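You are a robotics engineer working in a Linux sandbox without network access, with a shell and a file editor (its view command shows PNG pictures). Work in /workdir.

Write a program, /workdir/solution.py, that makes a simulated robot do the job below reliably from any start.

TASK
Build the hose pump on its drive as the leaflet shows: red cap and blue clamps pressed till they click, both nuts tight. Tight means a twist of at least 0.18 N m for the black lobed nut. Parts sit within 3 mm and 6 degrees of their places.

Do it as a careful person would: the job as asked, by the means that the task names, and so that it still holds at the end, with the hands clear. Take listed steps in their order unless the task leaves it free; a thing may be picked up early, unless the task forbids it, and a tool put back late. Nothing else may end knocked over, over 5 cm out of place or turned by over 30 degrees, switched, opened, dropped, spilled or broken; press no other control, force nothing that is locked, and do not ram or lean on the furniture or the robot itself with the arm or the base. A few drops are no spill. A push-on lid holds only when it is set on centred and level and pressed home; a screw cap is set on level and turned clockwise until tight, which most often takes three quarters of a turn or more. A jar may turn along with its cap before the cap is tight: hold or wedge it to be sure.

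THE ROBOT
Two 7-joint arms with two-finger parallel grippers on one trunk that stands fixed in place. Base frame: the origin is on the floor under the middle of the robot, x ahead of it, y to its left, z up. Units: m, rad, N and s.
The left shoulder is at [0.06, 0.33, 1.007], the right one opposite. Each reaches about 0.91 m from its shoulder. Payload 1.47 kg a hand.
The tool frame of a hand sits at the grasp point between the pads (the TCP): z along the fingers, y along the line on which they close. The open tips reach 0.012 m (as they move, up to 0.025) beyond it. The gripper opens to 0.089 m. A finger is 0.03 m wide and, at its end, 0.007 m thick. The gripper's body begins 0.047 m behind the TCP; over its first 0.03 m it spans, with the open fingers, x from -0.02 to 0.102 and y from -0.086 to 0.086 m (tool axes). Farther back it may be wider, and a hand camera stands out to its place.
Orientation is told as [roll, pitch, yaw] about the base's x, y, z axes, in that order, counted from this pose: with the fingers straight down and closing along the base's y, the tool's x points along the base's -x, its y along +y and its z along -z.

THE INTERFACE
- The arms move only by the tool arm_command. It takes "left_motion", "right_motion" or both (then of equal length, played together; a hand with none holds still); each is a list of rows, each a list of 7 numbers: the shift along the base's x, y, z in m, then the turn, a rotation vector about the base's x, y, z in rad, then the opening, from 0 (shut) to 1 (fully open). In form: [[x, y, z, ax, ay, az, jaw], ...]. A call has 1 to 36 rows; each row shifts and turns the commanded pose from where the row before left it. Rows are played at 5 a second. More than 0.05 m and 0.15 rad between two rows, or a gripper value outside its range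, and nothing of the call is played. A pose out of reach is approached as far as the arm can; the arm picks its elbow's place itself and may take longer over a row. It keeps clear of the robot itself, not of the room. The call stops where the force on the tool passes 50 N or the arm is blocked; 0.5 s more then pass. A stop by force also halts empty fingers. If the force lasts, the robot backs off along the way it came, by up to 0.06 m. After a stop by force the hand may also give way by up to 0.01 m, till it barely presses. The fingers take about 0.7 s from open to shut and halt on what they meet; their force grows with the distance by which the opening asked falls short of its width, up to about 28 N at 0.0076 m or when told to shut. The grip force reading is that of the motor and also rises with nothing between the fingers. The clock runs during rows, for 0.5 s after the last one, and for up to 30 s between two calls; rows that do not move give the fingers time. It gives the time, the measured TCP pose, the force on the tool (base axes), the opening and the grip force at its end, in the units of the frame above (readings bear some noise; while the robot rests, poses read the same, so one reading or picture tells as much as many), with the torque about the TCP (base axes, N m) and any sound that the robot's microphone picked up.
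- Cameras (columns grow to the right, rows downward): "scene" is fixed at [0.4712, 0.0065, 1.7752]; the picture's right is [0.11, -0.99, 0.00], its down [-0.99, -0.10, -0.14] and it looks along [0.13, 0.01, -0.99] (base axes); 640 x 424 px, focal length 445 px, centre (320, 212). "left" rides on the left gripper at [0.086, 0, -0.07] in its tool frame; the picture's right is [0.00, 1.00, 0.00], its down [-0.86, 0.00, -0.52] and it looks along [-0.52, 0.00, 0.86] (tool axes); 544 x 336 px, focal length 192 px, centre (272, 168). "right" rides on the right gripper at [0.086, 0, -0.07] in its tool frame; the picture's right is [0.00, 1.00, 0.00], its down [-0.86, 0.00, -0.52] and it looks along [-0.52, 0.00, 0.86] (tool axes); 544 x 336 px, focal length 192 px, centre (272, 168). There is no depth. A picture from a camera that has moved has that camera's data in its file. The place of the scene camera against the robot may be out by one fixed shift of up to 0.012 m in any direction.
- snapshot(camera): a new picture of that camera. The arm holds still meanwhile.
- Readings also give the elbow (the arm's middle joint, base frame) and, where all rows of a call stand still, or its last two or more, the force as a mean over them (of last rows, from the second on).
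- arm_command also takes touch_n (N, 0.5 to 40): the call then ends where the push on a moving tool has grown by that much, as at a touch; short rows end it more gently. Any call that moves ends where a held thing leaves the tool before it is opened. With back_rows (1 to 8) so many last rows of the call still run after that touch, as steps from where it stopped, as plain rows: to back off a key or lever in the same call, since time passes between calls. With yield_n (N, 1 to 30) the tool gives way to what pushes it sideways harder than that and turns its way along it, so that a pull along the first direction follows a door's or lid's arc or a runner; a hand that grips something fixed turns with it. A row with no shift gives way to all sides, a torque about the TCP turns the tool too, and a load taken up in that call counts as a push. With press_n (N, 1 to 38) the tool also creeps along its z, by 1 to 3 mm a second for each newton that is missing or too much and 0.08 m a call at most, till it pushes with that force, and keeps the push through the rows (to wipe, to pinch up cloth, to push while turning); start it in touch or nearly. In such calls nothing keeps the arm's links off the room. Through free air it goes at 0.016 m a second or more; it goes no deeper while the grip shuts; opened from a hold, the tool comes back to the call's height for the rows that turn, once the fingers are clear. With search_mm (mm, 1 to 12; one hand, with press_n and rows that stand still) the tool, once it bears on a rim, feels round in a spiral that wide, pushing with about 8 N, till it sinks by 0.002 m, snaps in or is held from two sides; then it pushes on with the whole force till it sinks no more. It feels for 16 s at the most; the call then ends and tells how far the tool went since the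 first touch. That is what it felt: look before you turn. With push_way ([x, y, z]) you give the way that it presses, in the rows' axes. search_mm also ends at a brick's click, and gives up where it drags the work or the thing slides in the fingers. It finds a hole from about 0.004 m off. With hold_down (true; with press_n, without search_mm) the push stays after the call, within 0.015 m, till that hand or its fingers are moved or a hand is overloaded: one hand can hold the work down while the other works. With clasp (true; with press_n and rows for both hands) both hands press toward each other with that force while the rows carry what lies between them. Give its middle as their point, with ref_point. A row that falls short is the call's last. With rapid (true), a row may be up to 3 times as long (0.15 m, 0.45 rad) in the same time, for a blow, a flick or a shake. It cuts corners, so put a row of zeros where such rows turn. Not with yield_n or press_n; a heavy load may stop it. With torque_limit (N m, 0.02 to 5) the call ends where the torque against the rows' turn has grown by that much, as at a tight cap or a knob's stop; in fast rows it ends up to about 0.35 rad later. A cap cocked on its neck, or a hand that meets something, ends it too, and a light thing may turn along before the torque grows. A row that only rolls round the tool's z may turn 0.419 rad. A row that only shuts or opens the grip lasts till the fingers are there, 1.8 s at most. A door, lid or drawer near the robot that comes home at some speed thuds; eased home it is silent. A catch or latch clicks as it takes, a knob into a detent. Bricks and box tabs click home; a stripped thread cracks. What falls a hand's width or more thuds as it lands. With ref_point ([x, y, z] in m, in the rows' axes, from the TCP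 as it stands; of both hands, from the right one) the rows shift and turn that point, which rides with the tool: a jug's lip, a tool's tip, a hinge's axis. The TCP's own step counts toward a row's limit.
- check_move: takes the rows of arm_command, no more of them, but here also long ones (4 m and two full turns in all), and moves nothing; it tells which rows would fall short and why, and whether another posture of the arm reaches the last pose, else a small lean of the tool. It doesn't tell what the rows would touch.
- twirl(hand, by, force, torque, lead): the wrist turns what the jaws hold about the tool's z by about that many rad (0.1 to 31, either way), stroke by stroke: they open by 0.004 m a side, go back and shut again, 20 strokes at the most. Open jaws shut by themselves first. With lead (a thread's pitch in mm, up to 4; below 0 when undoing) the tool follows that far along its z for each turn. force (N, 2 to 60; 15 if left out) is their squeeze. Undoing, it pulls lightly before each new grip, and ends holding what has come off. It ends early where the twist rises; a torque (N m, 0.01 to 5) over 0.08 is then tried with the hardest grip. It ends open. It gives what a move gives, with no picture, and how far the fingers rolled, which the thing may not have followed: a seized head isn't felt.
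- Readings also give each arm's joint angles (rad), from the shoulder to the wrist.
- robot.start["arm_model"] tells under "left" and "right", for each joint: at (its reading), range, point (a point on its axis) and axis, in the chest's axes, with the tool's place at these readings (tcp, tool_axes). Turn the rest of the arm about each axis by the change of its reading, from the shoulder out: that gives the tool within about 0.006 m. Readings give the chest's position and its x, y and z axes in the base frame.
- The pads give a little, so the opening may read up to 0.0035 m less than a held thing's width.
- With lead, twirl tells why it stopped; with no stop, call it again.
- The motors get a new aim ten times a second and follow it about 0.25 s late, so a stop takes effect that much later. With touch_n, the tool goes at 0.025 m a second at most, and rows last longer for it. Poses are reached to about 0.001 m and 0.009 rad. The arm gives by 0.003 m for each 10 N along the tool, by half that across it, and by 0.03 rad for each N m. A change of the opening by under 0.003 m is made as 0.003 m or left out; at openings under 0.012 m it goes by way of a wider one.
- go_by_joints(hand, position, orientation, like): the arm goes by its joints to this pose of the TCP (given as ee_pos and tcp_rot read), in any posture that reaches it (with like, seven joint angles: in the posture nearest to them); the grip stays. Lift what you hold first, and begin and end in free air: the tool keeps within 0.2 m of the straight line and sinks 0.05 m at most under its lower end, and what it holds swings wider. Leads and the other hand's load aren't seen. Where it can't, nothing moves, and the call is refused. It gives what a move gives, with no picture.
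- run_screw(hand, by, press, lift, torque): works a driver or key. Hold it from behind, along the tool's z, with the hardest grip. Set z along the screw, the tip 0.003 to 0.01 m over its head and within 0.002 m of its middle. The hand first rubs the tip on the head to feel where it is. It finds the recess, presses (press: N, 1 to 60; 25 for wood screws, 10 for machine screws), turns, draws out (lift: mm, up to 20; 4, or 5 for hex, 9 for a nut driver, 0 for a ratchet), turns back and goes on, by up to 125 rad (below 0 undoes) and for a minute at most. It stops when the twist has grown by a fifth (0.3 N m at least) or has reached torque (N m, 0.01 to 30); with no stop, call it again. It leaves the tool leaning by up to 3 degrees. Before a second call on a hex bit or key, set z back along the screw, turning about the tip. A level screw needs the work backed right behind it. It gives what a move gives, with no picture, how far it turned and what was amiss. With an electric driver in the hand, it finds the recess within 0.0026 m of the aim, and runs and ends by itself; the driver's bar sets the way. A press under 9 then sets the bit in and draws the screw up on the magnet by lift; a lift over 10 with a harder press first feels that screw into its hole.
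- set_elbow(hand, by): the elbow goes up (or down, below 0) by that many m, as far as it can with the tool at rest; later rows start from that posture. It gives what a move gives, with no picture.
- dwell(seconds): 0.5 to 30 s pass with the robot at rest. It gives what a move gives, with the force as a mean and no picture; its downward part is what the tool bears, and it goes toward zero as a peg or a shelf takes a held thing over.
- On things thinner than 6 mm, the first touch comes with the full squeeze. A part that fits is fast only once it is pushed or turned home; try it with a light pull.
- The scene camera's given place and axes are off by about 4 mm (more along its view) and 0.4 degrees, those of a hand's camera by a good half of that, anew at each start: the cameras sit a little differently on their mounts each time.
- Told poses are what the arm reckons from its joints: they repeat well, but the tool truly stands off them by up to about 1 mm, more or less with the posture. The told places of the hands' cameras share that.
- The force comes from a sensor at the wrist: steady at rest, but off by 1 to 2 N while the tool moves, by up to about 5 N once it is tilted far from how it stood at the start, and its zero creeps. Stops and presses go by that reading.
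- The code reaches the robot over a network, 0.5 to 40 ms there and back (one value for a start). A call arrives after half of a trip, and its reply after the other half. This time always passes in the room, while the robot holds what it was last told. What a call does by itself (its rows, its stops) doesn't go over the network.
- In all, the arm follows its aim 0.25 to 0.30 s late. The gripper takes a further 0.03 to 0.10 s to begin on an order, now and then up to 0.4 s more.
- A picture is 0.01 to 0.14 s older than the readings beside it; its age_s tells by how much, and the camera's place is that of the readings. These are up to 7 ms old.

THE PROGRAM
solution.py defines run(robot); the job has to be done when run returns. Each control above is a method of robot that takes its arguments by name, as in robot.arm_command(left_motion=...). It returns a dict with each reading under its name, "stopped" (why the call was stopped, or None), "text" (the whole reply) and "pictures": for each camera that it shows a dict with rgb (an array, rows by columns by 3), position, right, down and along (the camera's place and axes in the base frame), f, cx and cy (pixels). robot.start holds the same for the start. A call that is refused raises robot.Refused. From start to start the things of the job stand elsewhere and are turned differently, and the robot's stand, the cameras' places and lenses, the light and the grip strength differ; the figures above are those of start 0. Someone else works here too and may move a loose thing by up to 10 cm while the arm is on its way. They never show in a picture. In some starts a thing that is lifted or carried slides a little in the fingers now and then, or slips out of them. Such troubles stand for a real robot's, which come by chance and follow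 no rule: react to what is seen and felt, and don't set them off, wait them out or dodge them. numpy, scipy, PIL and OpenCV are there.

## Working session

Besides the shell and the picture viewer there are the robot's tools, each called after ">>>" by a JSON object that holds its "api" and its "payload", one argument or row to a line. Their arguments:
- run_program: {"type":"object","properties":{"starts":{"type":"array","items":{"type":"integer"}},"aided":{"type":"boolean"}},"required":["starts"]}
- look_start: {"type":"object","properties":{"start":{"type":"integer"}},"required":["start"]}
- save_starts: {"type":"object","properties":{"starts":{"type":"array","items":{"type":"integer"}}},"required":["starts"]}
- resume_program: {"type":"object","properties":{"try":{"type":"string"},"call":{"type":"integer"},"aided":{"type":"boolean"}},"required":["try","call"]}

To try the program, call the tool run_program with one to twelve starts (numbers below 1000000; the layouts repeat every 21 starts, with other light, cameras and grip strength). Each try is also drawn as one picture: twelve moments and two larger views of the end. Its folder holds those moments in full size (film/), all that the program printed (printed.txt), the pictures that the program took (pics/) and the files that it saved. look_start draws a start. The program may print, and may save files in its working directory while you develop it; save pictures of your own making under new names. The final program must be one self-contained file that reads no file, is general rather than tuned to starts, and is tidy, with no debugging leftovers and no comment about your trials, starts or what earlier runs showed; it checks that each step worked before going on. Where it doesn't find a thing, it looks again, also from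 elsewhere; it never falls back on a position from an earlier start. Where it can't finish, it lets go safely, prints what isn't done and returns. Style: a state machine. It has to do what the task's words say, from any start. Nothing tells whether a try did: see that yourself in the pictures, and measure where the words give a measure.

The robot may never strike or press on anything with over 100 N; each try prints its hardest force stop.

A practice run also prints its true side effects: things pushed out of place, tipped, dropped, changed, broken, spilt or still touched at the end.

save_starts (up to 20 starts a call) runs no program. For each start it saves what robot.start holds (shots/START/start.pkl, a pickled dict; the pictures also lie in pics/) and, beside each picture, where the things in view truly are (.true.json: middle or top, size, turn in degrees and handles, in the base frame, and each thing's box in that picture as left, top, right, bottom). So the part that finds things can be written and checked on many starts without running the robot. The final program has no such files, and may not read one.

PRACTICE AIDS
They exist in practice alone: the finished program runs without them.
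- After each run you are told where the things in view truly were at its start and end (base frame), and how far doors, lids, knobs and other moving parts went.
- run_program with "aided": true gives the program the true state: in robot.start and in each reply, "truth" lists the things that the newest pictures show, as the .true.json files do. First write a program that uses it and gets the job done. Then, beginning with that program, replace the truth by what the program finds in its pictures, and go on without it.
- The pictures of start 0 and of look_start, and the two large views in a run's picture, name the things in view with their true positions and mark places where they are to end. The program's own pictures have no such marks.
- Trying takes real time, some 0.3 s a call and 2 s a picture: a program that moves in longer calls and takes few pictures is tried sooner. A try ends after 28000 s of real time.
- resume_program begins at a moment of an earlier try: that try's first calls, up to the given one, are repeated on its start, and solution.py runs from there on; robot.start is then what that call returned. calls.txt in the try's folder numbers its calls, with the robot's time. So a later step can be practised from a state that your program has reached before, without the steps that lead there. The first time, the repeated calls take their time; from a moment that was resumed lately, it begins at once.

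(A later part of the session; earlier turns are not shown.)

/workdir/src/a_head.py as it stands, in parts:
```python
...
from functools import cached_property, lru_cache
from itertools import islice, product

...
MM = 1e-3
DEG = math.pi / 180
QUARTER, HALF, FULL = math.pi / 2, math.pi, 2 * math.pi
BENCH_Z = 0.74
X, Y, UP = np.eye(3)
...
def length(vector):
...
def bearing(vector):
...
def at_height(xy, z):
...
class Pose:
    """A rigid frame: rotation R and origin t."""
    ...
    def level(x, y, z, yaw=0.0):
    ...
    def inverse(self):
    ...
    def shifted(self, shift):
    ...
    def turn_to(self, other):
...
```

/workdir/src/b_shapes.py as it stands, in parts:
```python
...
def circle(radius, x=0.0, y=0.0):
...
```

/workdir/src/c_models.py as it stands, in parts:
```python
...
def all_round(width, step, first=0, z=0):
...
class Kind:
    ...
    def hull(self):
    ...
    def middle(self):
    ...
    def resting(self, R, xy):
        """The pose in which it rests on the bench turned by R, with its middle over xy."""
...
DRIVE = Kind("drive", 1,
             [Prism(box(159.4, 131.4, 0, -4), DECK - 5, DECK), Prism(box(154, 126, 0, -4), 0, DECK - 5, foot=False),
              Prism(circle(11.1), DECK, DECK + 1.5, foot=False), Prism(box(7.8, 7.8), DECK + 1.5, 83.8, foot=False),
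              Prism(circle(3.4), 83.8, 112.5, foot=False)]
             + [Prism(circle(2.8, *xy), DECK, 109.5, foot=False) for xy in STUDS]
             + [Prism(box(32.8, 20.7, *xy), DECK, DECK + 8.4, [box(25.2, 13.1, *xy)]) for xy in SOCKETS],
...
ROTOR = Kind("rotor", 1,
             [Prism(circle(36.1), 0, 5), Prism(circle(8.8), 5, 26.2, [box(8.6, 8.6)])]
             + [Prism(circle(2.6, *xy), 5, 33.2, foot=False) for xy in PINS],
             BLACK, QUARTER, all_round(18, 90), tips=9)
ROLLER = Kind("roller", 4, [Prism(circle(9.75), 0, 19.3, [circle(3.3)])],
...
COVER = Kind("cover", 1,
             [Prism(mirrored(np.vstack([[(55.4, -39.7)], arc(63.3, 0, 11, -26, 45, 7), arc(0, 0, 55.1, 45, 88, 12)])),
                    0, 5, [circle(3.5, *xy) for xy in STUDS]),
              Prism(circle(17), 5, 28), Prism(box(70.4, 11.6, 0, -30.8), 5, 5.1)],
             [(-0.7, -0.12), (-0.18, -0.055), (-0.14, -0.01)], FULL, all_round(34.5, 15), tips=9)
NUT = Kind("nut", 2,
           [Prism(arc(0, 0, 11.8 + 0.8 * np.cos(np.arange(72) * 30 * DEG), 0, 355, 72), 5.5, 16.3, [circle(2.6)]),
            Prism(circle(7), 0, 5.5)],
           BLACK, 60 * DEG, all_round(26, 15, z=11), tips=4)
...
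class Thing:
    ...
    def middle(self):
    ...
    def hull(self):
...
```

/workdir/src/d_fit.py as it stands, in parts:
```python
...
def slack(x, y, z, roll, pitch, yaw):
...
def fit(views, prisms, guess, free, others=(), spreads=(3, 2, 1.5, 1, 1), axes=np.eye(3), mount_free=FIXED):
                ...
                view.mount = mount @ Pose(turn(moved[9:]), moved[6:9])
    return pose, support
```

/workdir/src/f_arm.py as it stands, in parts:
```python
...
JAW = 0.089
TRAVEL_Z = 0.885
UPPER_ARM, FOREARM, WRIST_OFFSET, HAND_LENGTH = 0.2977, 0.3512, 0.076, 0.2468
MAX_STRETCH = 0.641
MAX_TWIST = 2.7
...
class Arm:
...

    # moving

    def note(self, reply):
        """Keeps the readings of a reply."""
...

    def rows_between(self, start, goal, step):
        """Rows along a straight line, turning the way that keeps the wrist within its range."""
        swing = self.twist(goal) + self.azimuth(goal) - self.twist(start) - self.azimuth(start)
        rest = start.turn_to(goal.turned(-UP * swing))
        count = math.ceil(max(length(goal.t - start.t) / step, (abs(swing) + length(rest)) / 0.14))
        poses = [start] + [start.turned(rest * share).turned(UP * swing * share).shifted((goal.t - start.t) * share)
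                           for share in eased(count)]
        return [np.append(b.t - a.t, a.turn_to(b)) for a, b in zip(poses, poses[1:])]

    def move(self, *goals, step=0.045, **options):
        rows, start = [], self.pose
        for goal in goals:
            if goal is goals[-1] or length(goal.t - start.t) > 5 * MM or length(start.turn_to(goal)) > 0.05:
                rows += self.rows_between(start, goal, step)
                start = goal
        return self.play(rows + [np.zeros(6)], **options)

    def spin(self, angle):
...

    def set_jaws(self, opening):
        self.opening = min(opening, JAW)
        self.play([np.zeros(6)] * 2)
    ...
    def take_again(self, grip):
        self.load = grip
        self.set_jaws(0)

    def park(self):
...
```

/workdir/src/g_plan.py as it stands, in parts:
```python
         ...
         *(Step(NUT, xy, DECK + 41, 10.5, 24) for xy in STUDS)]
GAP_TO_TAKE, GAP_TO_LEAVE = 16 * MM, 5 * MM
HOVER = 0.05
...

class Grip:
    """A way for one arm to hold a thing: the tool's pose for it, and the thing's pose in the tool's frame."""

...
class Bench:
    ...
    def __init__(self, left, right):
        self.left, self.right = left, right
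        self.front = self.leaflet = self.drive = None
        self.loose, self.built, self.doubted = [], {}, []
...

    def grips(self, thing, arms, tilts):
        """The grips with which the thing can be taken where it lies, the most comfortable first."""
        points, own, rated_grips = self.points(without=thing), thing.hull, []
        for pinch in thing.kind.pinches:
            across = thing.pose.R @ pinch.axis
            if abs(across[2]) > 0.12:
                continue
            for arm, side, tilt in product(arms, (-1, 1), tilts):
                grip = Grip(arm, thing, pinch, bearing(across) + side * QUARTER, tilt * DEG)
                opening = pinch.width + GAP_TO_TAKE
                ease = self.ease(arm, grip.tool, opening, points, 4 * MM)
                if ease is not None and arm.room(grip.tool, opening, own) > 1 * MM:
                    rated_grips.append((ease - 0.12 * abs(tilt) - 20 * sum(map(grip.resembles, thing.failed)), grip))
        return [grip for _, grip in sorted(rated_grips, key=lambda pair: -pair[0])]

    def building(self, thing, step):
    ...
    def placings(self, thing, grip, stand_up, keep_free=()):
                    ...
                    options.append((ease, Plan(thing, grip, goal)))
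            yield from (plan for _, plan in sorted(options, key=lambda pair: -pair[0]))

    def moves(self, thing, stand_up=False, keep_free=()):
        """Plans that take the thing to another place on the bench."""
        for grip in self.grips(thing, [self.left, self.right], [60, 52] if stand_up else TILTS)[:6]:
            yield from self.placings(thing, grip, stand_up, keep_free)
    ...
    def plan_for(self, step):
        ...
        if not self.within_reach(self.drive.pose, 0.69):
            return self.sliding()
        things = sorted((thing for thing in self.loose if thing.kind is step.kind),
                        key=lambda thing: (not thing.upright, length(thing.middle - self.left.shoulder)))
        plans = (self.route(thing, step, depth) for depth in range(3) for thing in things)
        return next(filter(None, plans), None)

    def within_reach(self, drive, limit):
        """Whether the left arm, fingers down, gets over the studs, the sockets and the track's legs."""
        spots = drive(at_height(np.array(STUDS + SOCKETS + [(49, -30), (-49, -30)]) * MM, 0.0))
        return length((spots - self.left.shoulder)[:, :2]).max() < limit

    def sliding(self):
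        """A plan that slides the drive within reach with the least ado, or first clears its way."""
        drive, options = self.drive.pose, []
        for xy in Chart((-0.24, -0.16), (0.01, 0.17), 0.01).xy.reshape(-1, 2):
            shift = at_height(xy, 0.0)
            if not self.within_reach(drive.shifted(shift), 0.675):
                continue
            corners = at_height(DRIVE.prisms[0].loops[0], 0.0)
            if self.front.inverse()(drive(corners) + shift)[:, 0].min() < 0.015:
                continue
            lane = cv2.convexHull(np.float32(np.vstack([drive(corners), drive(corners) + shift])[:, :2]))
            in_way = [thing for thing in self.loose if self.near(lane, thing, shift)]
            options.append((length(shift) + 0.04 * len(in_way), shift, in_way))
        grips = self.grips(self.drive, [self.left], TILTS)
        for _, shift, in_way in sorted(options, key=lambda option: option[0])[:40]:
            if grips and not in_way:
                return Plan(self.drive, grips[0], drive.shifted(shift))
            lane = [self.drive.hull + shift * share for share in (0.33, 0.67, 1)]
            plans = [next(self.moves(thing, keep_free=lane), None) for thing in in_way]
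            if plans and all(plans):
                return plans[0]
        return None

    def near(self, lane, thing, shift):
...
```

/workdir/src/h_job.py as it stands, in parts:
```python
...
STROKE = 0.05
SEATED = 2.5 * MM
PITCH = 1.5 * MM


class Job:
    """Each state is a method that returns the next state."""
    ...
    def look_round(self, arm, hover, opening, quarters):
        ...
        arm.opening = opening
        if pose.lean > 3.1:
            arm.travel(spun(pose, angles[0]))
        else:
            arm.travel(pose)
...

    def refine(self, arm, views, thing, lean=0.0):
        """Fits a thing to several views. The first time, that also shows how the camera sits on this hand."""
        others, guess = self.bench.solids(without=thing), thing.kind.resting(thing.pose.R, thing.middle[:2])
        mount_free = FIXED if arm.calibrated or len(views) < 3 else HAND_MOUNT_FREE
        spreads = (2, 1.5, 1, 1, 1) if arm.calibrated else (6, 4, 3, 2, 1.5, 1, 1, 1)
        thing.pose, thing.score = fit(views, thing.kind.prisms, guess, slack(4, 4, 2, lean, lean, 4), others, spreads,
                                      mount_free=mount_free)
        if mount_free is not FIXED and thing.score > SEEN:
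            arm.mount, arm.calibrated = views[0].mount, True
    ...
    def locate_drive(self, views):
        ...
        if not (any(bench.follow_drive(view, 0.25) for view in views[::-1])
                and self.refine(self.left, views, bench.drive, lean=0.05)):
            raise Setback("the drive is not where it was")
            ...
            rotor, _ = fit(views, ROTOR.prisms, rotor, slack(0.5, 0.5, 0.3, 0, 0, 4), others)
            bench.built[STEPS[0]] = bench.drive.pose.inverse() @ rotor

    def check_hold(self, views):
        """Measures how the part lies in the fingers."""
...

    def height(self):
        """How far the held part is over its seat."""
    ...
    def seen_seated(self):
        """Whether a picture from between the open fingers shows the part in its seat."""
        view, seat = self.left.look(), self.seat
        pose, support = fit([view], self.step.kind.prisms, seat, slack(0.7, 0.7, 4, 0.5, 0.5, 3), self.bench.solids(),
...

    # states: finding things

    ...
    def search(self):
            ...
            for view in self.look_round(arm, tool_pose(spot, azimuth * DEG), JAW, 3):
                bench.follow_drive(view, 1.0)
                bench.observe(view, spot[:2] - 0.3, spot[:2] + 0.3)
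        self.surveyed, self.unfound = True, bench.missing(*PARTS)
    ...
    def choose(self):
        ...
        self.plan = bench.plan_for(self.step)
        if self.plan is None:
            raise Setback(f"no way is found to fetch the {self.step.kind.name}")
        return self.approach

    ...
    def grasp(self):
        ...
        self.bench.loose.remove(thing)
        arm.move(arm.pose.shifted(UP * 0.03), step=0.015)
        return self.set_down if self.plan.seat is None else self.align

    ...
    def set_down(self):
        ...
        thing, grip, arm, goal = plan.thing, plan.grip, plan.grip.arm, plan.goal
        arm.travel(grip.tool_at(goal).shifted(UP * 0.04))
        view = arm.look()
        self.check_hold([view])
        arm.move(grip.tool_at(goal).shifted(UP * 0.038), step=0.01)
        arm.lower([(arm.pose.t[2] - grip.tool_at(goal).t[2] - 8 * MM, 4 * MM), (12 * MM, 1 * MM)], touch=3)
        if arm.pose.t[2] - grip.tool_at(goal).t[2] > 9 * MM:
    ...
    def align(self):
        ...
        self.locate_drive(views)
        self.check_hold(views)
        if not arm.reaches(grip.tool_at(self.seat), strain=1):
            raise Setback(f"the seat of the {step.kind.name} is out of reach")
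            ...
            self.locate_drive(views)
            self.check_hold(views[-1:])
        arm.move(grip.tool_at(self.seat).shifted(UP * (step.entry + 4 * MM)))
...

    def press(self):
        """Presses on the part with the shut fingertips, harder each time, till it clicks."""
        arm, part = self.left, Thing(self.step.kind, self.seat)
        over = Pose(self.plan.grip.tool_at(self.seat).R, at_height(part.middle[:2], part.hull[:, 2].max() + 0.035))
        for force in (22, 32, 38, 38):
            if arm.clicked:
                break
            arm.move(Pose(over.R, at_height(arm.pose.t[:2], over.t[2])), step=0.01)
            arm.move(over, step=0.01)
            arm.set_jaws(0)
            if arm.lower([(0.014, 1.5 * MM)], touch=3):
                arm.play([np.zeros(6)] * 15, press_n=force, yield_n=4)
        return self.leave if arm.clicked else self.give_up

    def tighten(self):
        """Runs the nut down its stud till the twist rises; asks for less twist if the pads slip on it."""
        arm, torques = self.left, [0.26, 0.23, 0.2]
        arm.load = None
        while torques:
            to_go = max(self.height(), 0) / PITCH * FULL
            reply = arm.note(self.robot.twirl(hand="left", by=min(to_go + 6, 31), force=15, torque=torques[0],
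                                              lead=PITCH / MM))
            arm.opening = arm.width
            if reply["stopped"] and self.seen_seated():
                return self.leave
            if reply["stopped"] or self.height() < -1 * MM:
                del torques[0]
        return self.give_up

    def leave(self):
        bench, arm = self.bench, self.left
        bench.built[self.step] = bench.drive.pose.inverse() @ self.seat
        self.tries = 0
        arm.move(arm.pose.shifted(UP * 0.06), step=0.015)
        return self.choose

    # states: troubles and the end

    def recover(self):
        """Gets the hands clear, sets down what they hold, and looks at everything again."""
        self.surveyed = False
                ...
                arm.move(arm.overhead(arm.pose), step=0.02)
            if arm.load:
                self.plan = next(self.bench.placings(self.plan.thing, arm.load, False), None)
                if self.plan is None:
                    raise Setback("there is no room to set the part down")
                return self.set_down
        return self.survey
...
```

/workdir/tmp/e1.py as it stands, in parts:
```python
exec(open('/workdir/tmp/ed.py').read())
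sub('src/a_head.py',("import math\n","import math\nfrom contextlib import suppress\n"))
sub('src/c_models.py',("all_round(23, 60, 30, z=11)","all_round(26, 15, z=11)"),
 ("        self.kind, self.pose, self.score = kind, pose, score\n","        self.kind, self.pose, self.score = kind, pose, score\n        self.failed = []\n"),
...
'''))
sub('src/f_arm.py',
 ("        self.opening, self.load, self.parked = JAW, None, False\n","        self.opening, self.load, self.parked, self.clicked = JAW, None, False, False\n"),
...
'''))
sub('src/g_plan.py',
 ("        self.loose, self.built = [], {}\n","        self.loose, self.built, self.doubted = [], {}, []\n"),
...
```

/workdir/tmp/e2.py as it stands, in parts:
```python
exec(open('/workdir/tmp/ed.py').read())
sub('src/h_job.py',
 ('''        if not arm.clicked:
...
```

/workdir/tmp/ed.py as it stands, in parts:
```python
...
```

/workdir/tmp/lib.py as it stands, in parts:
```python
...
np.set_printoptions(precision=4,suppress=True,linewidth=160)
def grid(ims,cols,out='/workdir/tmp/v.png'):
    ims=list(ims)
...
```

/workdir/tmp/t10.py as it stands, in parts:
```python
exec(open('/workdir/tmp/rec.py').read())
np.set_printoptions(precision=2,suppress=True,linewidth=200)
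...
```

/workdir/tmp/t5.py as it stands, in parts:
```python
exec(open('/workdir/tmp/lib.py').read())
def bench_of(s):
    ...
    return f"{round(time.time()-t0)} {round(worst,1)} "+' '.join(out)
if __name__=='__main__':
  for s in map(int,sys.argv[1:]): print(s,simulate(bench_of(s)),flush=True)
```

```bash
cd /workdir; cat > tmp/e10.py <<'EOF'
exec(open('/workdir/tmp/ed.py').read())
sub('src/f_arm.py',
('''TRAVEL_Z = 0.885
''','''TRAVEL_Z = 0.885
CARRY_HEIGHT, CARRY_ROOM, CARRY_STEP = 0.02, 0.012, 0.02
'''),
('''    # moving

''','''    def height_over(self, tool, points):
        """The TCP's height at which the hand and its load, turned as in this pose, pass over the points."""
        load = self.load.held(self.load.kind.hull)
        blocks = np.vstack([hand_blocks(round(self.width / MM)) * MM, [np.stack([load.min(0), load.max(0)], 1)]])
        local, up = tool.inverse()(points)[:, None], np.where(np.abs(tool.R[2]) < 1e-9, 1e-9, tool.R[2])
        a, b = (local - blocks[:, :, 0] + CARRY_ROOM) / up, (local - blocks[:, :, 1] - CARRY_ROOM) / up
        enter, leave = np.minimum(a, b).max(2), np.maximum(a, b).min(2)
        return tool.t[2] + leave[enter < leave].max(initial=BENCH_Z + CARRY_HEIGHT - tool(load)[:, 2].min())

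    # moving

'''),
('''    def rows_between(self, start, goal, step):
        """Rows along a straight line, turning the way that keeps the wrist within its range."""
''','''    def between(self, start, goal, step):
        """Poses along a straight line, turning the way that keeps the wrist within its range."""
'''),
('''        poses = [start] + [start.turned(rest * share).turned(UP * swing * share).shifted((goal.t - start.t) * share)
                           for share in eased(count)]
        return [np.append(b.t - a.t, a.turn_to(b)) for a, b in zip(poses, poses[1:])]

    def move(self, *goals, step=0.045, **options):
        rows, start = [], self.pose
        for goal in goals:
            if goal is goals[-1] or length(goal.t - start.t) > 5 * MM or length(start.turn_to(goal)) > 0.05:
                rows += self.rows_between(start, goal, step)
                start = goal
        return self.play(rows + [np.zeros(6)], **options)
''','''        return [start.turned(rest * share).turned(UP * swing * share).shifted((goal.t - start.t) * share)
                for share in eased(count)]

    def follow(self, poses):
        self.play([np.append(b.t - a.t, a.turn_to(b)) for a, b in zip(poses, poses[1:])] + [np.zeros(6)])

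    def move(self, *goals, step=0.045):
        poses = [self.pose]
        for goal in goals:
            if goal is goals[-1] or length(goal.t - poses[-1].t) > 5 * MM or length(poses[-1].turn_to(goal)) > 0.05:
                poses += self.between(poses[-1], goal, step)
        self.follow(poses)
'''),
('''    def set_jaws(self, opening):
''','''    def carry(self, goal, points):
        """Takes the load to the goal no higher than what stands between asks for, so that it cannot fall far."""
        line = [self.pose] + self.between(self.pose, goal, CARRY_STEP)
        needs, rows = np.array([self.height_over(pose, points) for pose in line]), np.arange(len(line))
        needs[[0, -1]] = np.maximum(needs[[0, -1]], (self.pose.t[2], goal.t[2]))
        heights = (needs - CARRY_STEP * np.maximum(np.abs(rows[:, None] - rows) - 1, 0)).max(1)
        line = [Pose(pose.R, at_height(pose.t[:2], z)) for pose, z in zip(line, heights)]
        if all(self.reaches(pose, strain=1) for pose in line):
            self.follow([self.pose, *self.between(self.pose, line[0], CARRY_STEP), *line[1:],
                         *self.between(line[-1], goal, CARRY_STEP)])
        else:
            self.travel(goal)

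    def twirl(self, by, torque):
        """Screws on what is between the fingers, or undoes it. Tells how far they rolled, and why they stopped."""
        reply = self.note(self.robot.twirl(hand=self.name, by=float(np.clip(by, -31, 31)), force=15, torque=torque,
                                           lead=math.copysign(1.0, by)))
        self.opening = self.width
        return abs(reply["fingers rolled"]), reply["stopped"]

    def set_jaws(self, opening):
'''),
('''        self.load = grip
        self.set_jaws(0)
''','''        self.load = grip
        self.set_jaws(0)
'''))

sub('src/g_plan.py',
('''GAP_TO_TAKE, GAP_TO_LEAVE''','''PUMP = np.vstack([DRIVE.hull] + [(STEPS[0].seats[0] if step.on_rotor else Pose())(step.seats[0](step.kind.hull))
                                 for step in STEPS])
GAP_TO_TAKE, GAP_TO_LEAVE'''),
('''    def grips(self, thing, arms, tilts):
        """The grips with which the thing can be taken where it lies, the most comfortable first."""
        points, own, rated_grips = self.points(without=thing), thing.hull, []
        for pinch in thing.kind.pinches:
            across = thing.pose.R @ pinch.axis
            if abs(across[2]) > 0.12:
                continue
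            for arm, side, tilt in product(arms, (-1, 1), tilts):
                grip = Grip(arm, thing, pinch, bearing(across) + side * QUARTER, tilt * DEG)
                opening = pinch.width + GAP_TO_TAKE
                ease = self.ease(arm, grip.tool, opening, points, 4 * MM)
                if ease is not None and arm.room(grip.tool, opening, own) > 1 * MM:
                    rated_grips.append((ease - 0.12 * abs(tilt) - 20 * sum(map(grip.resembles, thing.failed)), grip))
        return [grip for _, grip in sorted(rated_grips, key=lambda pair: -pair[0])]
''','''    def rated_grips(self, thing, arms, tilts, points, need):
        """The grips with which the thing can be taken where it lies, each with how comfortable it is."""
        pinches = [pinch for pinch in thing.kind.pinches if abs(thing.pose.R[2] @ pinch.axis) < 0.12]
        for tilt, arm, pinch, side in product(tilts, arms, pinches, (-1, 1)):
            grip = Grip(arm, thing, pinch, bearing(thing.pose.R @ pinch.axis) + side * QUARTER, tilt * DEG)
            ease = self.ease(arm, grip.tool, pinch.width + GAP_TO_TAKE, points, need)
            if ease is not None and arm.room(grip.tool, pinch.width + GAP_TO_TAKE, thing.hull) > 1 * MM:
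                yield ease - 0.12 * abs(tilt) - 20 * sum(map(grip.resembles, thing.failed)), grip

    def grips(self, thing, arms, tilts, points=None):
        """The grips with which the thing can be taken among the others, the most comfortable first."""
        points = self.points(without=thing) if points is None else points
        return best_first(self.rated_grips(thing, arms, tilts, points, 4 * MM))

    def hemmed_in(self, thing, drive, need):
        """Whether the pump, once it is built at this pose, would keep both hands from the thing."""
        return not any(self.rated_grips(thing, self.arms, TILTS, drive(PUMP), need))
'''),
('''class Grip:
''','''def best_first(rated_options):
    return [option for _, option in sorted(rated_options, key=lambda pair: -pair[0])]


class Grip:
'''),
('''        self.left, self.right = left, right
''','''        self.left, self.arms = left, (left, right)
'''),
('''            yield from (plan for _, plan in sorted(options, key=lambda pair: -pair[0]))
''','''            yield from best_first(options)
'''),
('''self.grips(thing, [self.left, self.right], [60''','''self.grips(thing, self.arms, [60'''),
('''            return self.sliding()
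        things = sorted((thing for thing in self.loose if thing.kind is step.kind),
                        key=lambda thing: (not thing.upright, length(thing.middle - self.left.shoulder)))
        plans = (self.route(thing, step, depth) for depth in range(3) for thing in things)
        return next(filter(None, plans), None)
''','''            return self.sliding()
        hemmed = [thing for thing in self.loose if not self.built and self.hemmed_in(thing, self.drive.pose, 6 * MM)]
        things = sorted((thing for thing in self.loose if thing.kind is step.kind),
                        key=lambda thing: (not thing.upright, length(thing.middle - self.left.shoulder)))
        return first(chain((first(self.moves(thing)) or self.freeing(thing) for thing in hemmed),
                           (self.route(thing, step, depth) for depth in range(3) for thing in things),
                           map(self.freeing, things)))

    def freeing(self, thing):
        """A plan that moves what keeps the hands from a thing: a part beside it, or the drive while it is bare."""
        fixed = np.vstack([other.hull for other in self.things() if other not in self.loose])
        for grip in self.grips(thing, self.arms, TILTS, fixed)[:10]:
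            in_way = [other for other in self.loose if other is not thing
                      and grip.arm.room(grip.tool, grip.width + GAP_TO_TAKE, other.hull) < 4 * MM]
            plan = self.clearing(in_way, [np.linspace(grip.tool.t, grip.tool(-0.15 * UP), 6)])
            if plan:
                return plan
        return None if self.built else self.sliding(away_from=thing)

    def clearing(self, things, keep_free):
        """A plan that moves one of these things away, if all of them can be moved."""
        plans = [first(self.moves(thing, keep_free=keep_free)) for thing in things]
        return plans[0] if plans and all(plans) else None
'''),
('''    def sliding(self):
        """A plan that slides the drive within reach with the least ado, or first clears its way."""
''','''    def sliding(self, away_from=None):
        """A plan that slides the drive within reach and off a thing with the least ado, or first clears its way."""
'''),
('''            options.append((length(shift) + 0.04 * len(in_way), shift, in_way))
        grips = self.grips(self.drive, [self.left], TILTS)
        for _, shift, in_way in sorted(options, key=lambda option: option[0])[:40]:
            if grips and not in_way:
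                return Plan(self.drive, grips[0], drive.shifted(shift))
            lane = [self.drive.hull + shift * share for share in (0.33, 0.67, 1)]
            plans = [next(self.moves(thing, keep_free=lane), None) for thing in in_way]
            if plans and all(plans):
                return plans[0]
        return None
''','''            options.append((-length(shift) - 0.04 * len(in_way), (shift, in_way)))
        options = ((shift, in_way) for shift, in_way in best_first(options)
                   if not (away_from and self.hemmed_in(away_from, drive.shifted(shift), 8 * MM)))
        grip = first(self.grips(self.drive, [self.left], TILTS))
        plans = (self.clearing(in_way, [self.drive.hull + shift * share for share in (0.33, 0.67, 1)]) if in_way
                 else Plan(self.drive, grip, drive.shifted(shift)) for shift, in_way in islice(options, 40))
        return grip and first(plans)
'''),
('''def best_first(''','''def first(options):
    return next(filter(None, options), None)


def best_first('''))
sub('src/a_head.py',('import islice, product','import chain, islice, product'))

s=open('/workdir/src/h_job.py').read()
def cut(a,b): return s[s.index(a):s.index(b)]
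sub('src/h_job.py',
('''SEATED = 2.5 * MM
PITCH = 1.5 * MM
''','''SEATED = 2.5 * MM
SLIDES = [(0, 0, 0), (4, 0, 0), (-4, 0, 0), (0, 4, 0), (0, 9, 0), (0, 0, 9), (0, 0, -9)]
PRESSES = [10, 18, 25, 31, 36, 38, 38]
NUT_TURN = 38.0
'''),
('''        if pose.lean > 3.1:
            arm.travel(spun(pose, angles[0]))
''','''        if arm.load:
            arm.carry(spun(pose, angles[0]), points)
        elif pose.lean > 3.1:
            arm.travel(spun(pose, angles[0]))
'''),
('''        others, guess = self.bench.solids(without=thing), thing.kind.resting(thing.pose.R, thing.middle[:2])
''',''),
('''        thing.pose, thing.score = fit(views, thing.kind.prisms, guess, slack(4, 4, 2, lean, lean, 4), others, spreads,
                                      mount_free=mount_free)
''','''        pose, thing.score = fit(views, *thing.solid, slack(4, 4, 2, 0, 0, 4), self.bench.solids(without=thing), spreads,
                                mount_free=mount_free)
        thing.pose = pose.shifted(UP * (thing.pose.t[2] - pose.t[2]))
'''),
('def refine(self, arm, views, thing, lean=0.0):','def refine(self, arm, views, thing):'),
('self.refine(self.left, views, bench.drive, lean=0.05)','self.refine(self.left, views, bench.drive)'),
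('''            bench.built[STEPS[0]] = bench.drive.pose.inverse() @ rotor
''','''            rotor = bench.drive.pose.inverse() @ rotor
            bench.built[STEPS[0]] = Pose.level(*rotor.t[:2], STEPS[0].seats[0].t[2], rotor.yaw)
'''),
(cut('    def check_hold(','    def height('),'''    def check_hold(self, view):
        """Sees whether the part has slid in the fingers. Only a large part shows well enough for finer changes."""
        grip = self.plan.grip
        views, prisms = [grip.arm.own_view(view)], grip.kind.prisms
        guesses = [grip.held.shifted((X * ahead + UP * out) * MM).turned(Y * pitch * DEG, grip.held(grip.kind.middle))
                   for ahead, out, pitch in SLIDES]
        slid, slid_support = best_of(views, prisms, guesses, slack(3, 1, 3, 1, 5, 3))
        kept, support = fit(views, prisms, grip.held, slack(1, 1, 1, 0.5, 1, 2) if grip.kind.radius > 0.03 else FIXED)
        grip.held = slid if slid_support > support + 0.18 else kept

'''),
(cut('        view, seat = self.left.look(), self.seat','    # states: finding things'),'''        kind, seat = self.step.kind, self.seat
        aside = at_height((self.plan.grip.in_hand(self.left.pose).pose.t - seat.t)[:2], 0.0)
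        guesses = [seat.shifted(shift + UP * rise * MM).turned(UP * yaw * DEG)
                   for shift in (0, aside) for rise in (0, 4, 8) for yaw in ((0, 15, 30, 45) if kind is NUT else (0,))]
        pose, support = best_of([self.left.look()], kind.prisms, guesses, slack(0.7, 0.7, 3, 0.5, 0.5, 4),
                                self.bench.solids())
        return support > 0.15 and pose.t[2] - seat.t[2] < 4 * MM

'''),
('''                bench.follow_drive(view, 1.0)
''','''                if bench.drive is None:
                    bench.follow_drive(view, 1.0)
'''),
('''        if self.plan is None:
            raise Setback(f"no way''','''        if self.plan is None:
            self.tries += MAX_TRIES // 5
            raise Setback(f"no way'''),
('''        arm.move(arm.pose.shifted(UP * 0.03), step=0.015)
        return self.set_down if''','''        return self.set_down if'''),
('''        arm.travel(grip.tool_at(goal).shifted(UP * 0.04))
        view = arm.look()
        self.check_hold([view])
        arm.move(grip.tool_at(goal).shifted(UP * 0.038), step=0.01)
''','''        arm.carry(grip.tool_at(goal).shifted(UP * CARRY_HEIGHT), bench.points())
        self.check_hold(arm.look())
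        arm.move(grip.tool_at(goal).shifted(UP * CARRY_HEIGHT), step=0.01)
'''),
('''        self.check_hold(views)
        if not arm.reaches''','''        self.check_hold(views[-1])
        if not arm.reaches'''),
('self.check_hold(views[-1:])','self.check_hold(views[-1])'),
(cut('    def press(self):','    def leave('),'''    def press(self):
        """Presses on the part with the shut fingertips, harder and harder, till it clicks."""
        arm, grip, part = self.left, self.plan.grip, Thing(self.step.kind, self.seat)
        if arm.clicked:
            return self.leave
        left_at = arm.pose
        over = Pose(grip.tool_at(self.seat).R, at_height(part.middle[:2], part.hull[:, 2].max() + 0.036))
        risen = Pose(left_at.R, at_height(left_at.t[:2], over.t[2]))
        arm.move(risen, over, step=0.01)
        arm.set_jaws(0)
        for force in PRESSES if arm.lower([(0.016, 1.5 * MM)], touch=3) else ():
            arm.play([np.zeros(6)] * 8, press_n=force, yield_n=4)
            if arm.clicked:
                return self.leave
        arm.move(risen, step=0.005)
        arm.set_jaws(grip.width + GAP_TO_LEAVE)
        arm.lower([(arm.pose.t[2] - left_at.t[2], 3 * MM)], touch=6)
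        arm.take_again(grip)
        return self.withdraw

    def tighten(self):
        """Runs the nut down its stud till the twist rises; asks for less twist if the pads slip on it."""
        arm, rolled, torque = self.left, 0.0, 0.26
        arm.load = None
        for _ in range(7):
            turned, stopped = arm.twirl(max(NUT_TURN + 6 - rolled, 5), torque)
            rolled += turned
            if stopped:
                if "torque asked" in stopped and (abs(rolled - NUT_TURN) < 4 or self.seen_seated()):
                    return self.leave
                break
            if rolled > NUT_TURN + 5:
                torque = max(torque - 0.03, 0.2)
        return self.unscrew

    def unscrew(self):
        """Takes off a nut that did not come tight on the cover."""
        arm, grip = self.left, self.plan.grip
        for _ in range(4):
            arm.twirl(-31, 0.4)
            if arm.width < grip.width + 3 * MM:
                arm.take_again(grip)
                return self.withdraw
        return self.give_up

'''),
('self.plan = next(self.bench.placings(self.plan.thing, arm.load, False), None)','self.plan = first(self.bench.placings(self.plan.thing, arm.load, False))'))
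sub('src/d_fit.py',('''    return pose, support

''','''    return pose, support


def best_of(views, prisms, guesses, free, others=()):
    """The fit that agrees best, from several guesses."""
    return max((fit(views, prisms, guess, free, others, (5, 4, 3, 2, 1.5, 1, 1)) for guess in guesses),
               key=lambda tried: tried[1])

'''))
EOF
python tmp/e10.py && python tmp/build.py --final --out tmp/final.py && (time python tmp/t5.py 0 1 2 3 4 5 6 7 8 9 > tmp/o1.txt & python tmp/t5.py 10 11 12 13 14 15 16 17 18 19 > tmp/o2.txt; wait; cat tmp/o1.txt tmp/o2.txt)
```

```text
1557 lines
0 2 0.2 rotor:drag[-22  11]t0:L0 roller:R10 roller:R0 clamp:R60 clamp:R0:R60 track:L0 cover:R30 nut:R0
1 2 0.2 rotor:drag[-28  19]t0:roller-L20 roller:R0 roller:R0 roller:R10 cap:R0 clamp:R0:R60 clamp:R0:R60 cover:R38 nut:R0 nut:R0
2 1 0.2 rotor:drag[-19  29]t0:drag[-19  28]t0 clamp:R60 clamp:L0:L60 cover:R38 nut:R0
3 3 1.5 rotor:FAIL roller:L10 roller:R0 clamp:R60 clamp:R60 cover:R10 nut:R0
4 1 0.2 rotor:drag[-29  10]t0 roller:L20 roller:R0 cap:R20 clamp:L60 clamp:L60 cover:R20 nut:R45
5 2 0.3 rotor:nut-R10:drag[-20  20]t0 roller:R0 roller:R10 cap:R0 clamp:R60 clamp:R60 cover:R20 nut:R0
6 2 0.3 rotor:nut-L10:drag[-35   0]t10:drag[-22  11]t0 roller:L10 clamp:L10:L60 clamp:R30:L60 track:L38 cover:R0
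7 2 0.2 rotor:L0:drag[-35   0]t0:drag[-28  19]t0 roller:R30 roller:R0 clamp:R60 clamp:R0:R60 cover:R0 nut:R0 nut:R20
8 2 0.3 rotor:drag[-28  19]t0 roller:R38 roller:R0 cap:R30 clamp:L0:R60 clamp:L20:R60
9 1 0.2 rotor:drag[-21  28]t0 roller:L30 cap:R10 clamp:L0:R60 clamp:R0:R60 cover:R0 nut:R0
10 1 0.1 roller:R0 clamp:L0:R60 clamp:L0:L60 cover:R0
11 2 0.2 rotor:drag[-33  11]t0:drag[-29   0]t0 cap:R0 clamp:L0:L60 clamp:R0:R60 track:L0 nut:R0 nut:R0
12 1 0.2 rotor:clamp-R0:clamp-L0:drag[-35   0]t0:drag[-34   7]t0 clamp:L60 clamp:R60 cover:R20 nut:R0
13 2 0.3 rotor:roller-L0:roller-L0:clamp-L0:drag[-34  10]t38:drag[-34   8]t30:drag[-33  13]t20:drag[-34  10]t10:drag[-31  16]t0:drag[-28  19]t0 roller:R0 roller:R0 cap:R0 clamp:L60 clamp:L60 cover:R30 nut:R0 nut:R0
14 1 0.1 roller:R10 clamp:L0:L60 clamp:R0:L60 track:L45 cover:R38
15 7 3.4 rotor:nut-R38:drag[-28 -19]t0:roller-L20 roller:R0 clamp:L0:R60 clamp:L0:L60 cover:L30
16 2 0.3 rotor:roller-R0:drag[-35   0]t10:drag[-35   0]t0:drag[-35   0]t0 roller:R0 cap:R0 clamp:L60 clamp:R0:R60 cover:R20 nut:R0
17 1 0.2 rotor:drag[-18  30]t0 cap:L30 clamp:L60 clamp:R0:L60 cover:R10 nut:R0
18 2 0.2 rotor:L0:drag[-28  19]t0 roller:R0 roller:R0 cap:L30 clamp:R10:R60 clamp:R0:R60 cover:R20 nut:R0
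19 2 0.1 rotor:drag[-35   0]t0:drag[-29   0]t0 roller:R0 cap:R30 clamp:R0:R60 clamp:R0:R60 cover:R0 nut:R0
real	0m17.636s
user	0m16.659s
sys	0m0.814s
```

```bash
cd /workdir; cat > tmp/t11.py <<'EOF'
exec(open('/workdir/tmp/t5.py').read().split("if __name__")[0])
def draw(B,out,extra=()):
    im=np.full((620,1100,3),255,np.uint8)
    f=lambda p:np.stack([(0.7-p[:,1])*1000,(1.0-p[:,0])*1000],1).astype(int)
    for t in B.things():
        for q in f(t.hull): cv2.circle(im,tuple(q),1,(0,0,0),-1)
        cv2.putText(im,t.kind.name,tuple(f(t.middle[None])[0]),0,0.4,(200,0,0),1)
    for a in B.arms: cv2.circle(im,tuple(f(a.shoulder[None])[0]),690,(0,150,0),1)
    e=f(B.front(np.array([[0,-1,0],[0,1,0.]]))); cv2.line(im,tuple(e[0]),tuple(e[1]),(0,0,255),1)
    return im
if __name__=='__main__':
    B=bench_of(3); r=[t for t in B.loose if t.kind is ROTOR][0]
    print(r.middle,B.drive.pose.t,B.within_reach(B.drive.pose,.69),B.hemmed_in(r,B.drive.pose,.006),len(B.grips(r,B.arms,TILTS)),len(B.grips(r,B.arms,TILTS,np.zeros((0,3)))))
    for g in B.grips(r,B.arms,TILTS,np.zeros((0,3))): print(g.arm.name,g.tilt/DEG,round(g.facing/DEG),g.arm.room(g.tool,g.width+GAP_TO_TAKE,B.drive.hull))
    Image.fromarray(draw(B,0)).save('/workdir/tmp/v.png')
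EOF
python tmp/t11.py; tmp/log.sh 20 4 | grep -v 'hold \|off seat\|seated' | grep 'cover\|drive' | cut -c1-200 | head -20
```

```text
[0.8129 0.1211 0.7566] [0.5954 0.231  0.74  ] True True 0 0
#1 call 3 t=7 measure_drive 
      drive (714.9 149.1 738.9 y-83.8) 0.75 moved [[ 7.93 -1.1  -1.1 ] [ 0.02 -0.02 -0.15]] TRUE[-0.1 -0.8  0.9] tilt 0
#5 call 9 t=24 approach drive (714.9 149.1 738.9 y-83.8) left tilt 0 twist 22 -> (684.9 159.1 738.9 y-83.8)
#8 call 19 t=51 measure_drive 
      drive (684.7 160.0 738.9 y-84.2) 0.73 moved [[-1.21  1.27 -0.16] [-0.   -0.04 -0.31]] TRUE[ 0.1 -0.8  0.9] tilt 0
#27 call 88 t=159 recover 
#31 call 98 t=180 measure_drive 
#40 call 124 t=231 recover 
#44 call 134 t=254 measure_drive 
      drive (684.3 160.3 738.0 y-84.3) 0.72 moved [[-0.57  0.12 -1.12] [-0.02 -0.03 -0.01]] TRUE[ 0.4 -1.1  1.8] tilt 0
#81 call 264 t=501 recover 
#85 call 274 t=521 measure_drive 
Setback: no way is found to fetch the cover.
#130 call 430 t=802 recover 
#132 call 434 t=814 measure_drive 
      drive (684.9 160.0 738.9 y-84.2) 0.72 moved [[-0.14 -0.07 -1.07] [-0.03 -0.05  0.  ]] TRUE[-0.1 -0.8  0.9] tilt 0
Setback: no way is found to fetch the cover.
#136 call 438 t=826 recover 
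#138 call 442 t=840 measure_drive 
      drive (684.7 160.0 738.8 y-84.2) 0.72 moved [[-0.21  0.06 -1.17] [-0.02 -0.04 -0.03]] TRUE[ 0.1 -0.8  1. ] tilt 0
```

View /workdir/tmp/v.png

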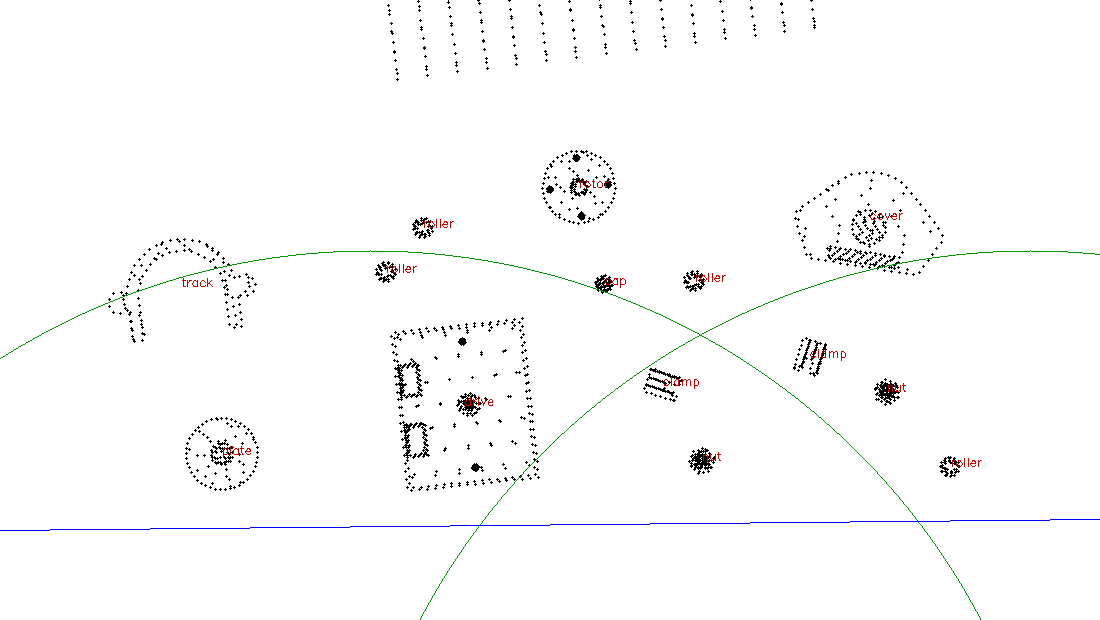

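```bash
cd /workdir; cat > tmp/t12.py <<'EOF'
exec(open('/workdir/tmp/t11.py').read().split("if __name__")[0])
B=bench_of(3); r=[t for t in B.loose if t.kind is ROTOR][0]; print(r.pose.yaw/DEG)
for tips in (9,12):
  ROTOR.tips=tips*MM
  for tilt in (0,10,20,25,30,38,45):
    o=''
    for p in all_round(18,7.5)[:12]:
        g=Grip(B.left,r,p,bearing(r.pose.R@p.axis)+QUARTER,tilt*DEG)
        o+=f' {B.left.room(g.tool,p.width+GAP_TO_TAKE,r.hull)*1000:4.1f}/{B.left.room(g.tool,p.width,r.pose(np.vstack([q.hull for q in ROTOR.prisms[2:]])))*1000:4.1f}'
    print(tips,tilt,o)
for tilt in (10,15,20,25,30,38,45):
    print(tilt,[f for f in range(-90,90,5) if B.left.reaches(tool_pose(at_height(r.middle[:2],.775),f*DEG,tilt*DEG))][::50],[f for f in range(-90,90,5) if B.left.reaches(tool_pose(at_height(r.middle[:2],.775),f*DEG,tilt*DEG))][-1:])
EOF
python tmp/t12.py
```

```text
Traceback (most recent call last):
  File "/workdir/tmp/t12.py", line 1, in <module>
    exec(open('/workdir/tmp/t11.py').read().split("if __name__")[0])
    ~~~~^^^^^^^^^^^^^^^^^^^^^^^^^^^^^^^^^^^^^^^^^^^^^^^^^^^^^^^^^^^^
  File "<string>", line 1
    exec(open('/workdir/tmp/t5.py').read().split("
                                                 ^
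SyntaxError: unterminated string literal (detected at line 1)
```

```bash
cd /workdir; python - <<'EOF'
s=open('tmp/t5.py').read(); t=open('tmp/t11.py').read()
open('tmp/pl.py','w').write(s[:s.index("if __name__")].replace("exec(open('/workdir/tmp/lib.py').read())","exec(open('/workdir/tmp/rec.py').read())")+t[t.index('def draw'):t.index("if __name__=='__main__'")])
s=open('tmp/t12.py').read().split('\n',1)[1]; open('tmp/t12.py','w').write("exec(open('/workdir/tmp/pl.py').read())\n"+s)
EOF
python tmp/t12.py
```

```text
-40.0
9 0   2.6/ 4.2  0.0/ 4.9  0.0/ 3.8  0.0/ 2.7  0.0/ 3.6  0.0/ 4.3  0.0/ 4.5  0.0/ 4.3  0.0/ 3.6  0.0/ 2.7  0.0/ 3.8  0.0/ 4.9
9 10   0.5/ 3.0  0.0/ 3.2  0.0/ 3.1  0.0/ 2.5  0.0/ 3.6  0.0/ 4.3  0.0/ 4.5  0.0/ 4.3  0.0/ 3.6  0.0/ 2.5  0.0/ 3.1  0.0/ 3.2
9 20   0.1/ 2.1  0.0/ 0.8  0.0/ 2.3  0.0/ 2.4  0.0/ 3.6  0.0/ 4.3  0.0/ 4.5  0.0/ 4.3  0.0/ 3.6  0.0/ 2.4  0.0/ 2.3  0.0/ 0.8
9 25   0.0/ 2.2  0.0/ 1.8  0.0/ 2.0  0.0/ 2.3  0.0/ 3.6  0.0/ 4.3  0.0/ 4.5  0.0/ 4.3  0.0/ 3.6  0.0/ 2.3  0.0/ 2.0  0.0/ 1.8
9 30   0.0/ 2.1  0.0/ 0.6  0.0/ 1.4  0.0/ 2.3  0.0/ 3.6  0.0/ 4.3  0.0/ 4.5  0.0/ 4.3  0.0/ 3.6  0.0/ 2.3  0.0/ 1.4  0.0/ 0.6
9 38   0.0/ 2.1  0.0/ 0.1  0.0/ 0.6  0.0/ 1.9  0.0/ 3.0  0.0/ 4.3  0.0/ 4.5  0.0/ 4.3  0.0/ 3.0  0.0/ 1.9  0.0/ 0.6  0.0/ 0.1
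9 45   0.0/ 1.7  0.0/ 0.0  0.0/ 0.0  0.0/ 0.0  0.0/ 0.9  0.0/ 3.3  0.0/ 4.5  0.0/ 3.3  0.0/ 0.9  0.0/ 0.0  0.0/ 0.0  0.0/ 0.0
12 0   2.6/ 4.2  0.0/ 4.9  0.0/ 3.8  0.0/ 2.7  0.0/ 3.6  0.0/ 4.3  0.0/ 4.5  0.0/ 4.3  0.0/ 3.6  0.0/ 2.7  0.0/ 3.8  0.0/ 4.9
12 10   0.0/ 2.8  0.0/ 2.8  0.0/ 3.5  0.0/ 2.6  0.0/ 3.6  0.0/ 4.3  0.0/ 4.5  0.0/ 4.3  0.0/ 3.6  0.0/ 2.6  0.0/ 3.5  0.0/ 2.8
12 20   0.0/ 2.2  0.0/ 1.9  0.0/ 3.1  0.0/ 2.5  0.0/ 3.6  0.0/ 4.3  0.0/ 4.5  0.0/ 4.3  0.0/ 3.6  0.0/ 2.5  0.0/ 3.1  0.0/ 1.9
12 25   0.0/ 2.1  0.0/ 0.6  0.0/ 2.0  0.0/ 2.5  0.0/ 3.6  0.0/ 4.3  0.0/ 4.5  0.0/ 4.3  0.0/ 3.6  0.0/ 2.5  0.0/ 2.0  0.0/ 0.6
12 30   0.0/ 2.1  0.0/ 0.8  0.0/ 1.6  0.0/ 2.5  0.0/ 3.6  0.0/ 4.3  0.0/ 4.5  0.0/ 4.3  0.0/ 3.6  0.0/ 2.5  0.0/ 1.6  0.0/ 0.8
12 38   0.0/ 2.1  0.0/ 1.0  0.0/ 1.8  0.0/ 2.3  0.0/ 3.6  0.0/ 4.3  0.0/ 4.5  0.0/ 4.3  0.0/ 3.6  0.0/ 2.3  0.0/ 1.8  0.0/ 1.0
12 45   0.0/ 2.1  0.0/ 0.1  0.0/ 0.5  0.0/ 1.7  0.0/ 2.7  0.0/ 4.3  0.0/ 4.5  0.0/ 4.3  0.0/ 2.7  0.0/ 1.7  0.0/ 0.5  0.0/ 0.1
10 [] []
15 [] []
20 [-50] [15]
25 [-60] [30]
30 [-65] [35]
38 [-70] [40]
45 [-75] [40]
```

```bash
cd /workdir; python - <<'EOF'
exec(open('/workdir/tmp/ed.py').read())
sub('src/c_models.py',("BLACK, QUARTER, all_round(18, 90), tips=9)","BLACK, QUARTER, all_round(18, 90) + all_round(63.4, 90, first=45), tips=9)"))
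EOF
cat > tmp/t12.py <<'EOF'
exec(open('/workdir/tmp/pl.py').read())
print(simulate(bench_of(3)))
C=checks((20,4)); 
for k in (12,129):
    j=loads(C[k][2]); B=j.bench; B.arms=(B.left,B.right); c=[t for t in B.loose if t.kind is COVER][0]
    print(C[k][1],show(c.pose),B.hemmed_in(c,B.drive.pose,.006),[(g.arm.name,g.tilt/DEG,round(g.facing/DEG)) for g in B.grips(c,B.arms,TILTS)],len(list(B.moves(c))))
    if k==12: im=draw(B,0); print(simulate(B))
Image.fromarray(np.vstack([im[100:],draw(B,0)[100:]])).save('/workdir/tmp/v.png')
EOF
python tmp/t12.py
```

```text
1 0.2 rotor:L30 roller:L10 roller:R0 clamp:R60 clamp:R60 cover:R10 nut:R0
align (775.7 -80.1 740.0 y120.1) False [('right', 20.0, 15), ('right', 20.0, 30), ('right', 20.0, 0), ('right', 20.0, 45), ('right', 20.0, -15), ('right', 20.0, 60), ('right', 29.999999999999996, 15), ('right', 29.999999999999996, 30), ('right', 29.999999999999996, 0), ('right', 29.999999999999996, 45), ('right', 29.999999999999996, -15), ('right', 29.999999999999996, 60), ('right', 29.999999999999996, -30), ('left', 38.0, -30), ('left', 38.0, -15), ('left', 38.0, -45), ('right', 29.999999999999996, 75), ('right', 38.0, 45), ('right', 38.0, -15), ('right', 38.0, 60), ('right', 38.0, -30), ('right', 20.0, -30), ('right', 38.0, 75), ('left', 45.0, 0), ('left', 45.0, -60), ('right', 45.0, -15), ('right', 45.0, 60), ('right', 45.0, -30), ('right', 45.0, 75), ('left', 29.999999999999996, -30), ('right', 20.0, 75), ('left', 38.0, 0), ('left', 38.0, -60), ('left', 29.999999999999996, -15), ('left', 29.999999999999996, -45), ('right', 38.0, -45), ('right', 45.0, -45), ('right', 29.999999999999996, -45)] 0
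1 0.1 rotor:FAIL roller:L20 roller:R0 clamp:L60 clamp:L60 cover:R20 nut:R45
choose (775.7 -79.9 740.0 y120.1) False [('right', 20.0, 15), ('right', 20.0, 30), ('right', 20.0, 0), ('right', 20.0, 45), ('right', 20.0, -15), ('right', 20.0, 60), ('right', 29.999999999999996, 15), ('right', 29.999999999999996, 30), ('right', 29.999999999999996, 0), ('right', 29.999999999999996, 45), ('right', 29.999999999999996, -15), ('right', 29.999999999999996, 60), ('right', 29.999999999999996, -30), ('left', 38.0, -30), ('left', 38.0, -15), ('right', 29.999999999999996, 75), ('left', 38.0, -45), ('right', 38.0, 45), ('right', 38.0, -15), ('right', 38.0, 60), ('right', 38.0, -30), ('right', 20.0, -30), ('right', 38.0, 75), ('left', 45.0, 0), ('left', 45.0, -60), ('right', 45.0, -15), ('right', 45.0, 60), ('right', 45.0, -30), ('right', 45.0, 75), ('left', 29.999999999999996, -30), ('right', 20.0, 75), ('left', 38.0, 0), ('left', 38.0, -60), ('left', 29.999999999999996, -15), ('left', 29.999999999999996, -45), ('right', 38.0, -45), ('right', 45.0, -45), ('right', 29.999999999999996, -45)] 0
```

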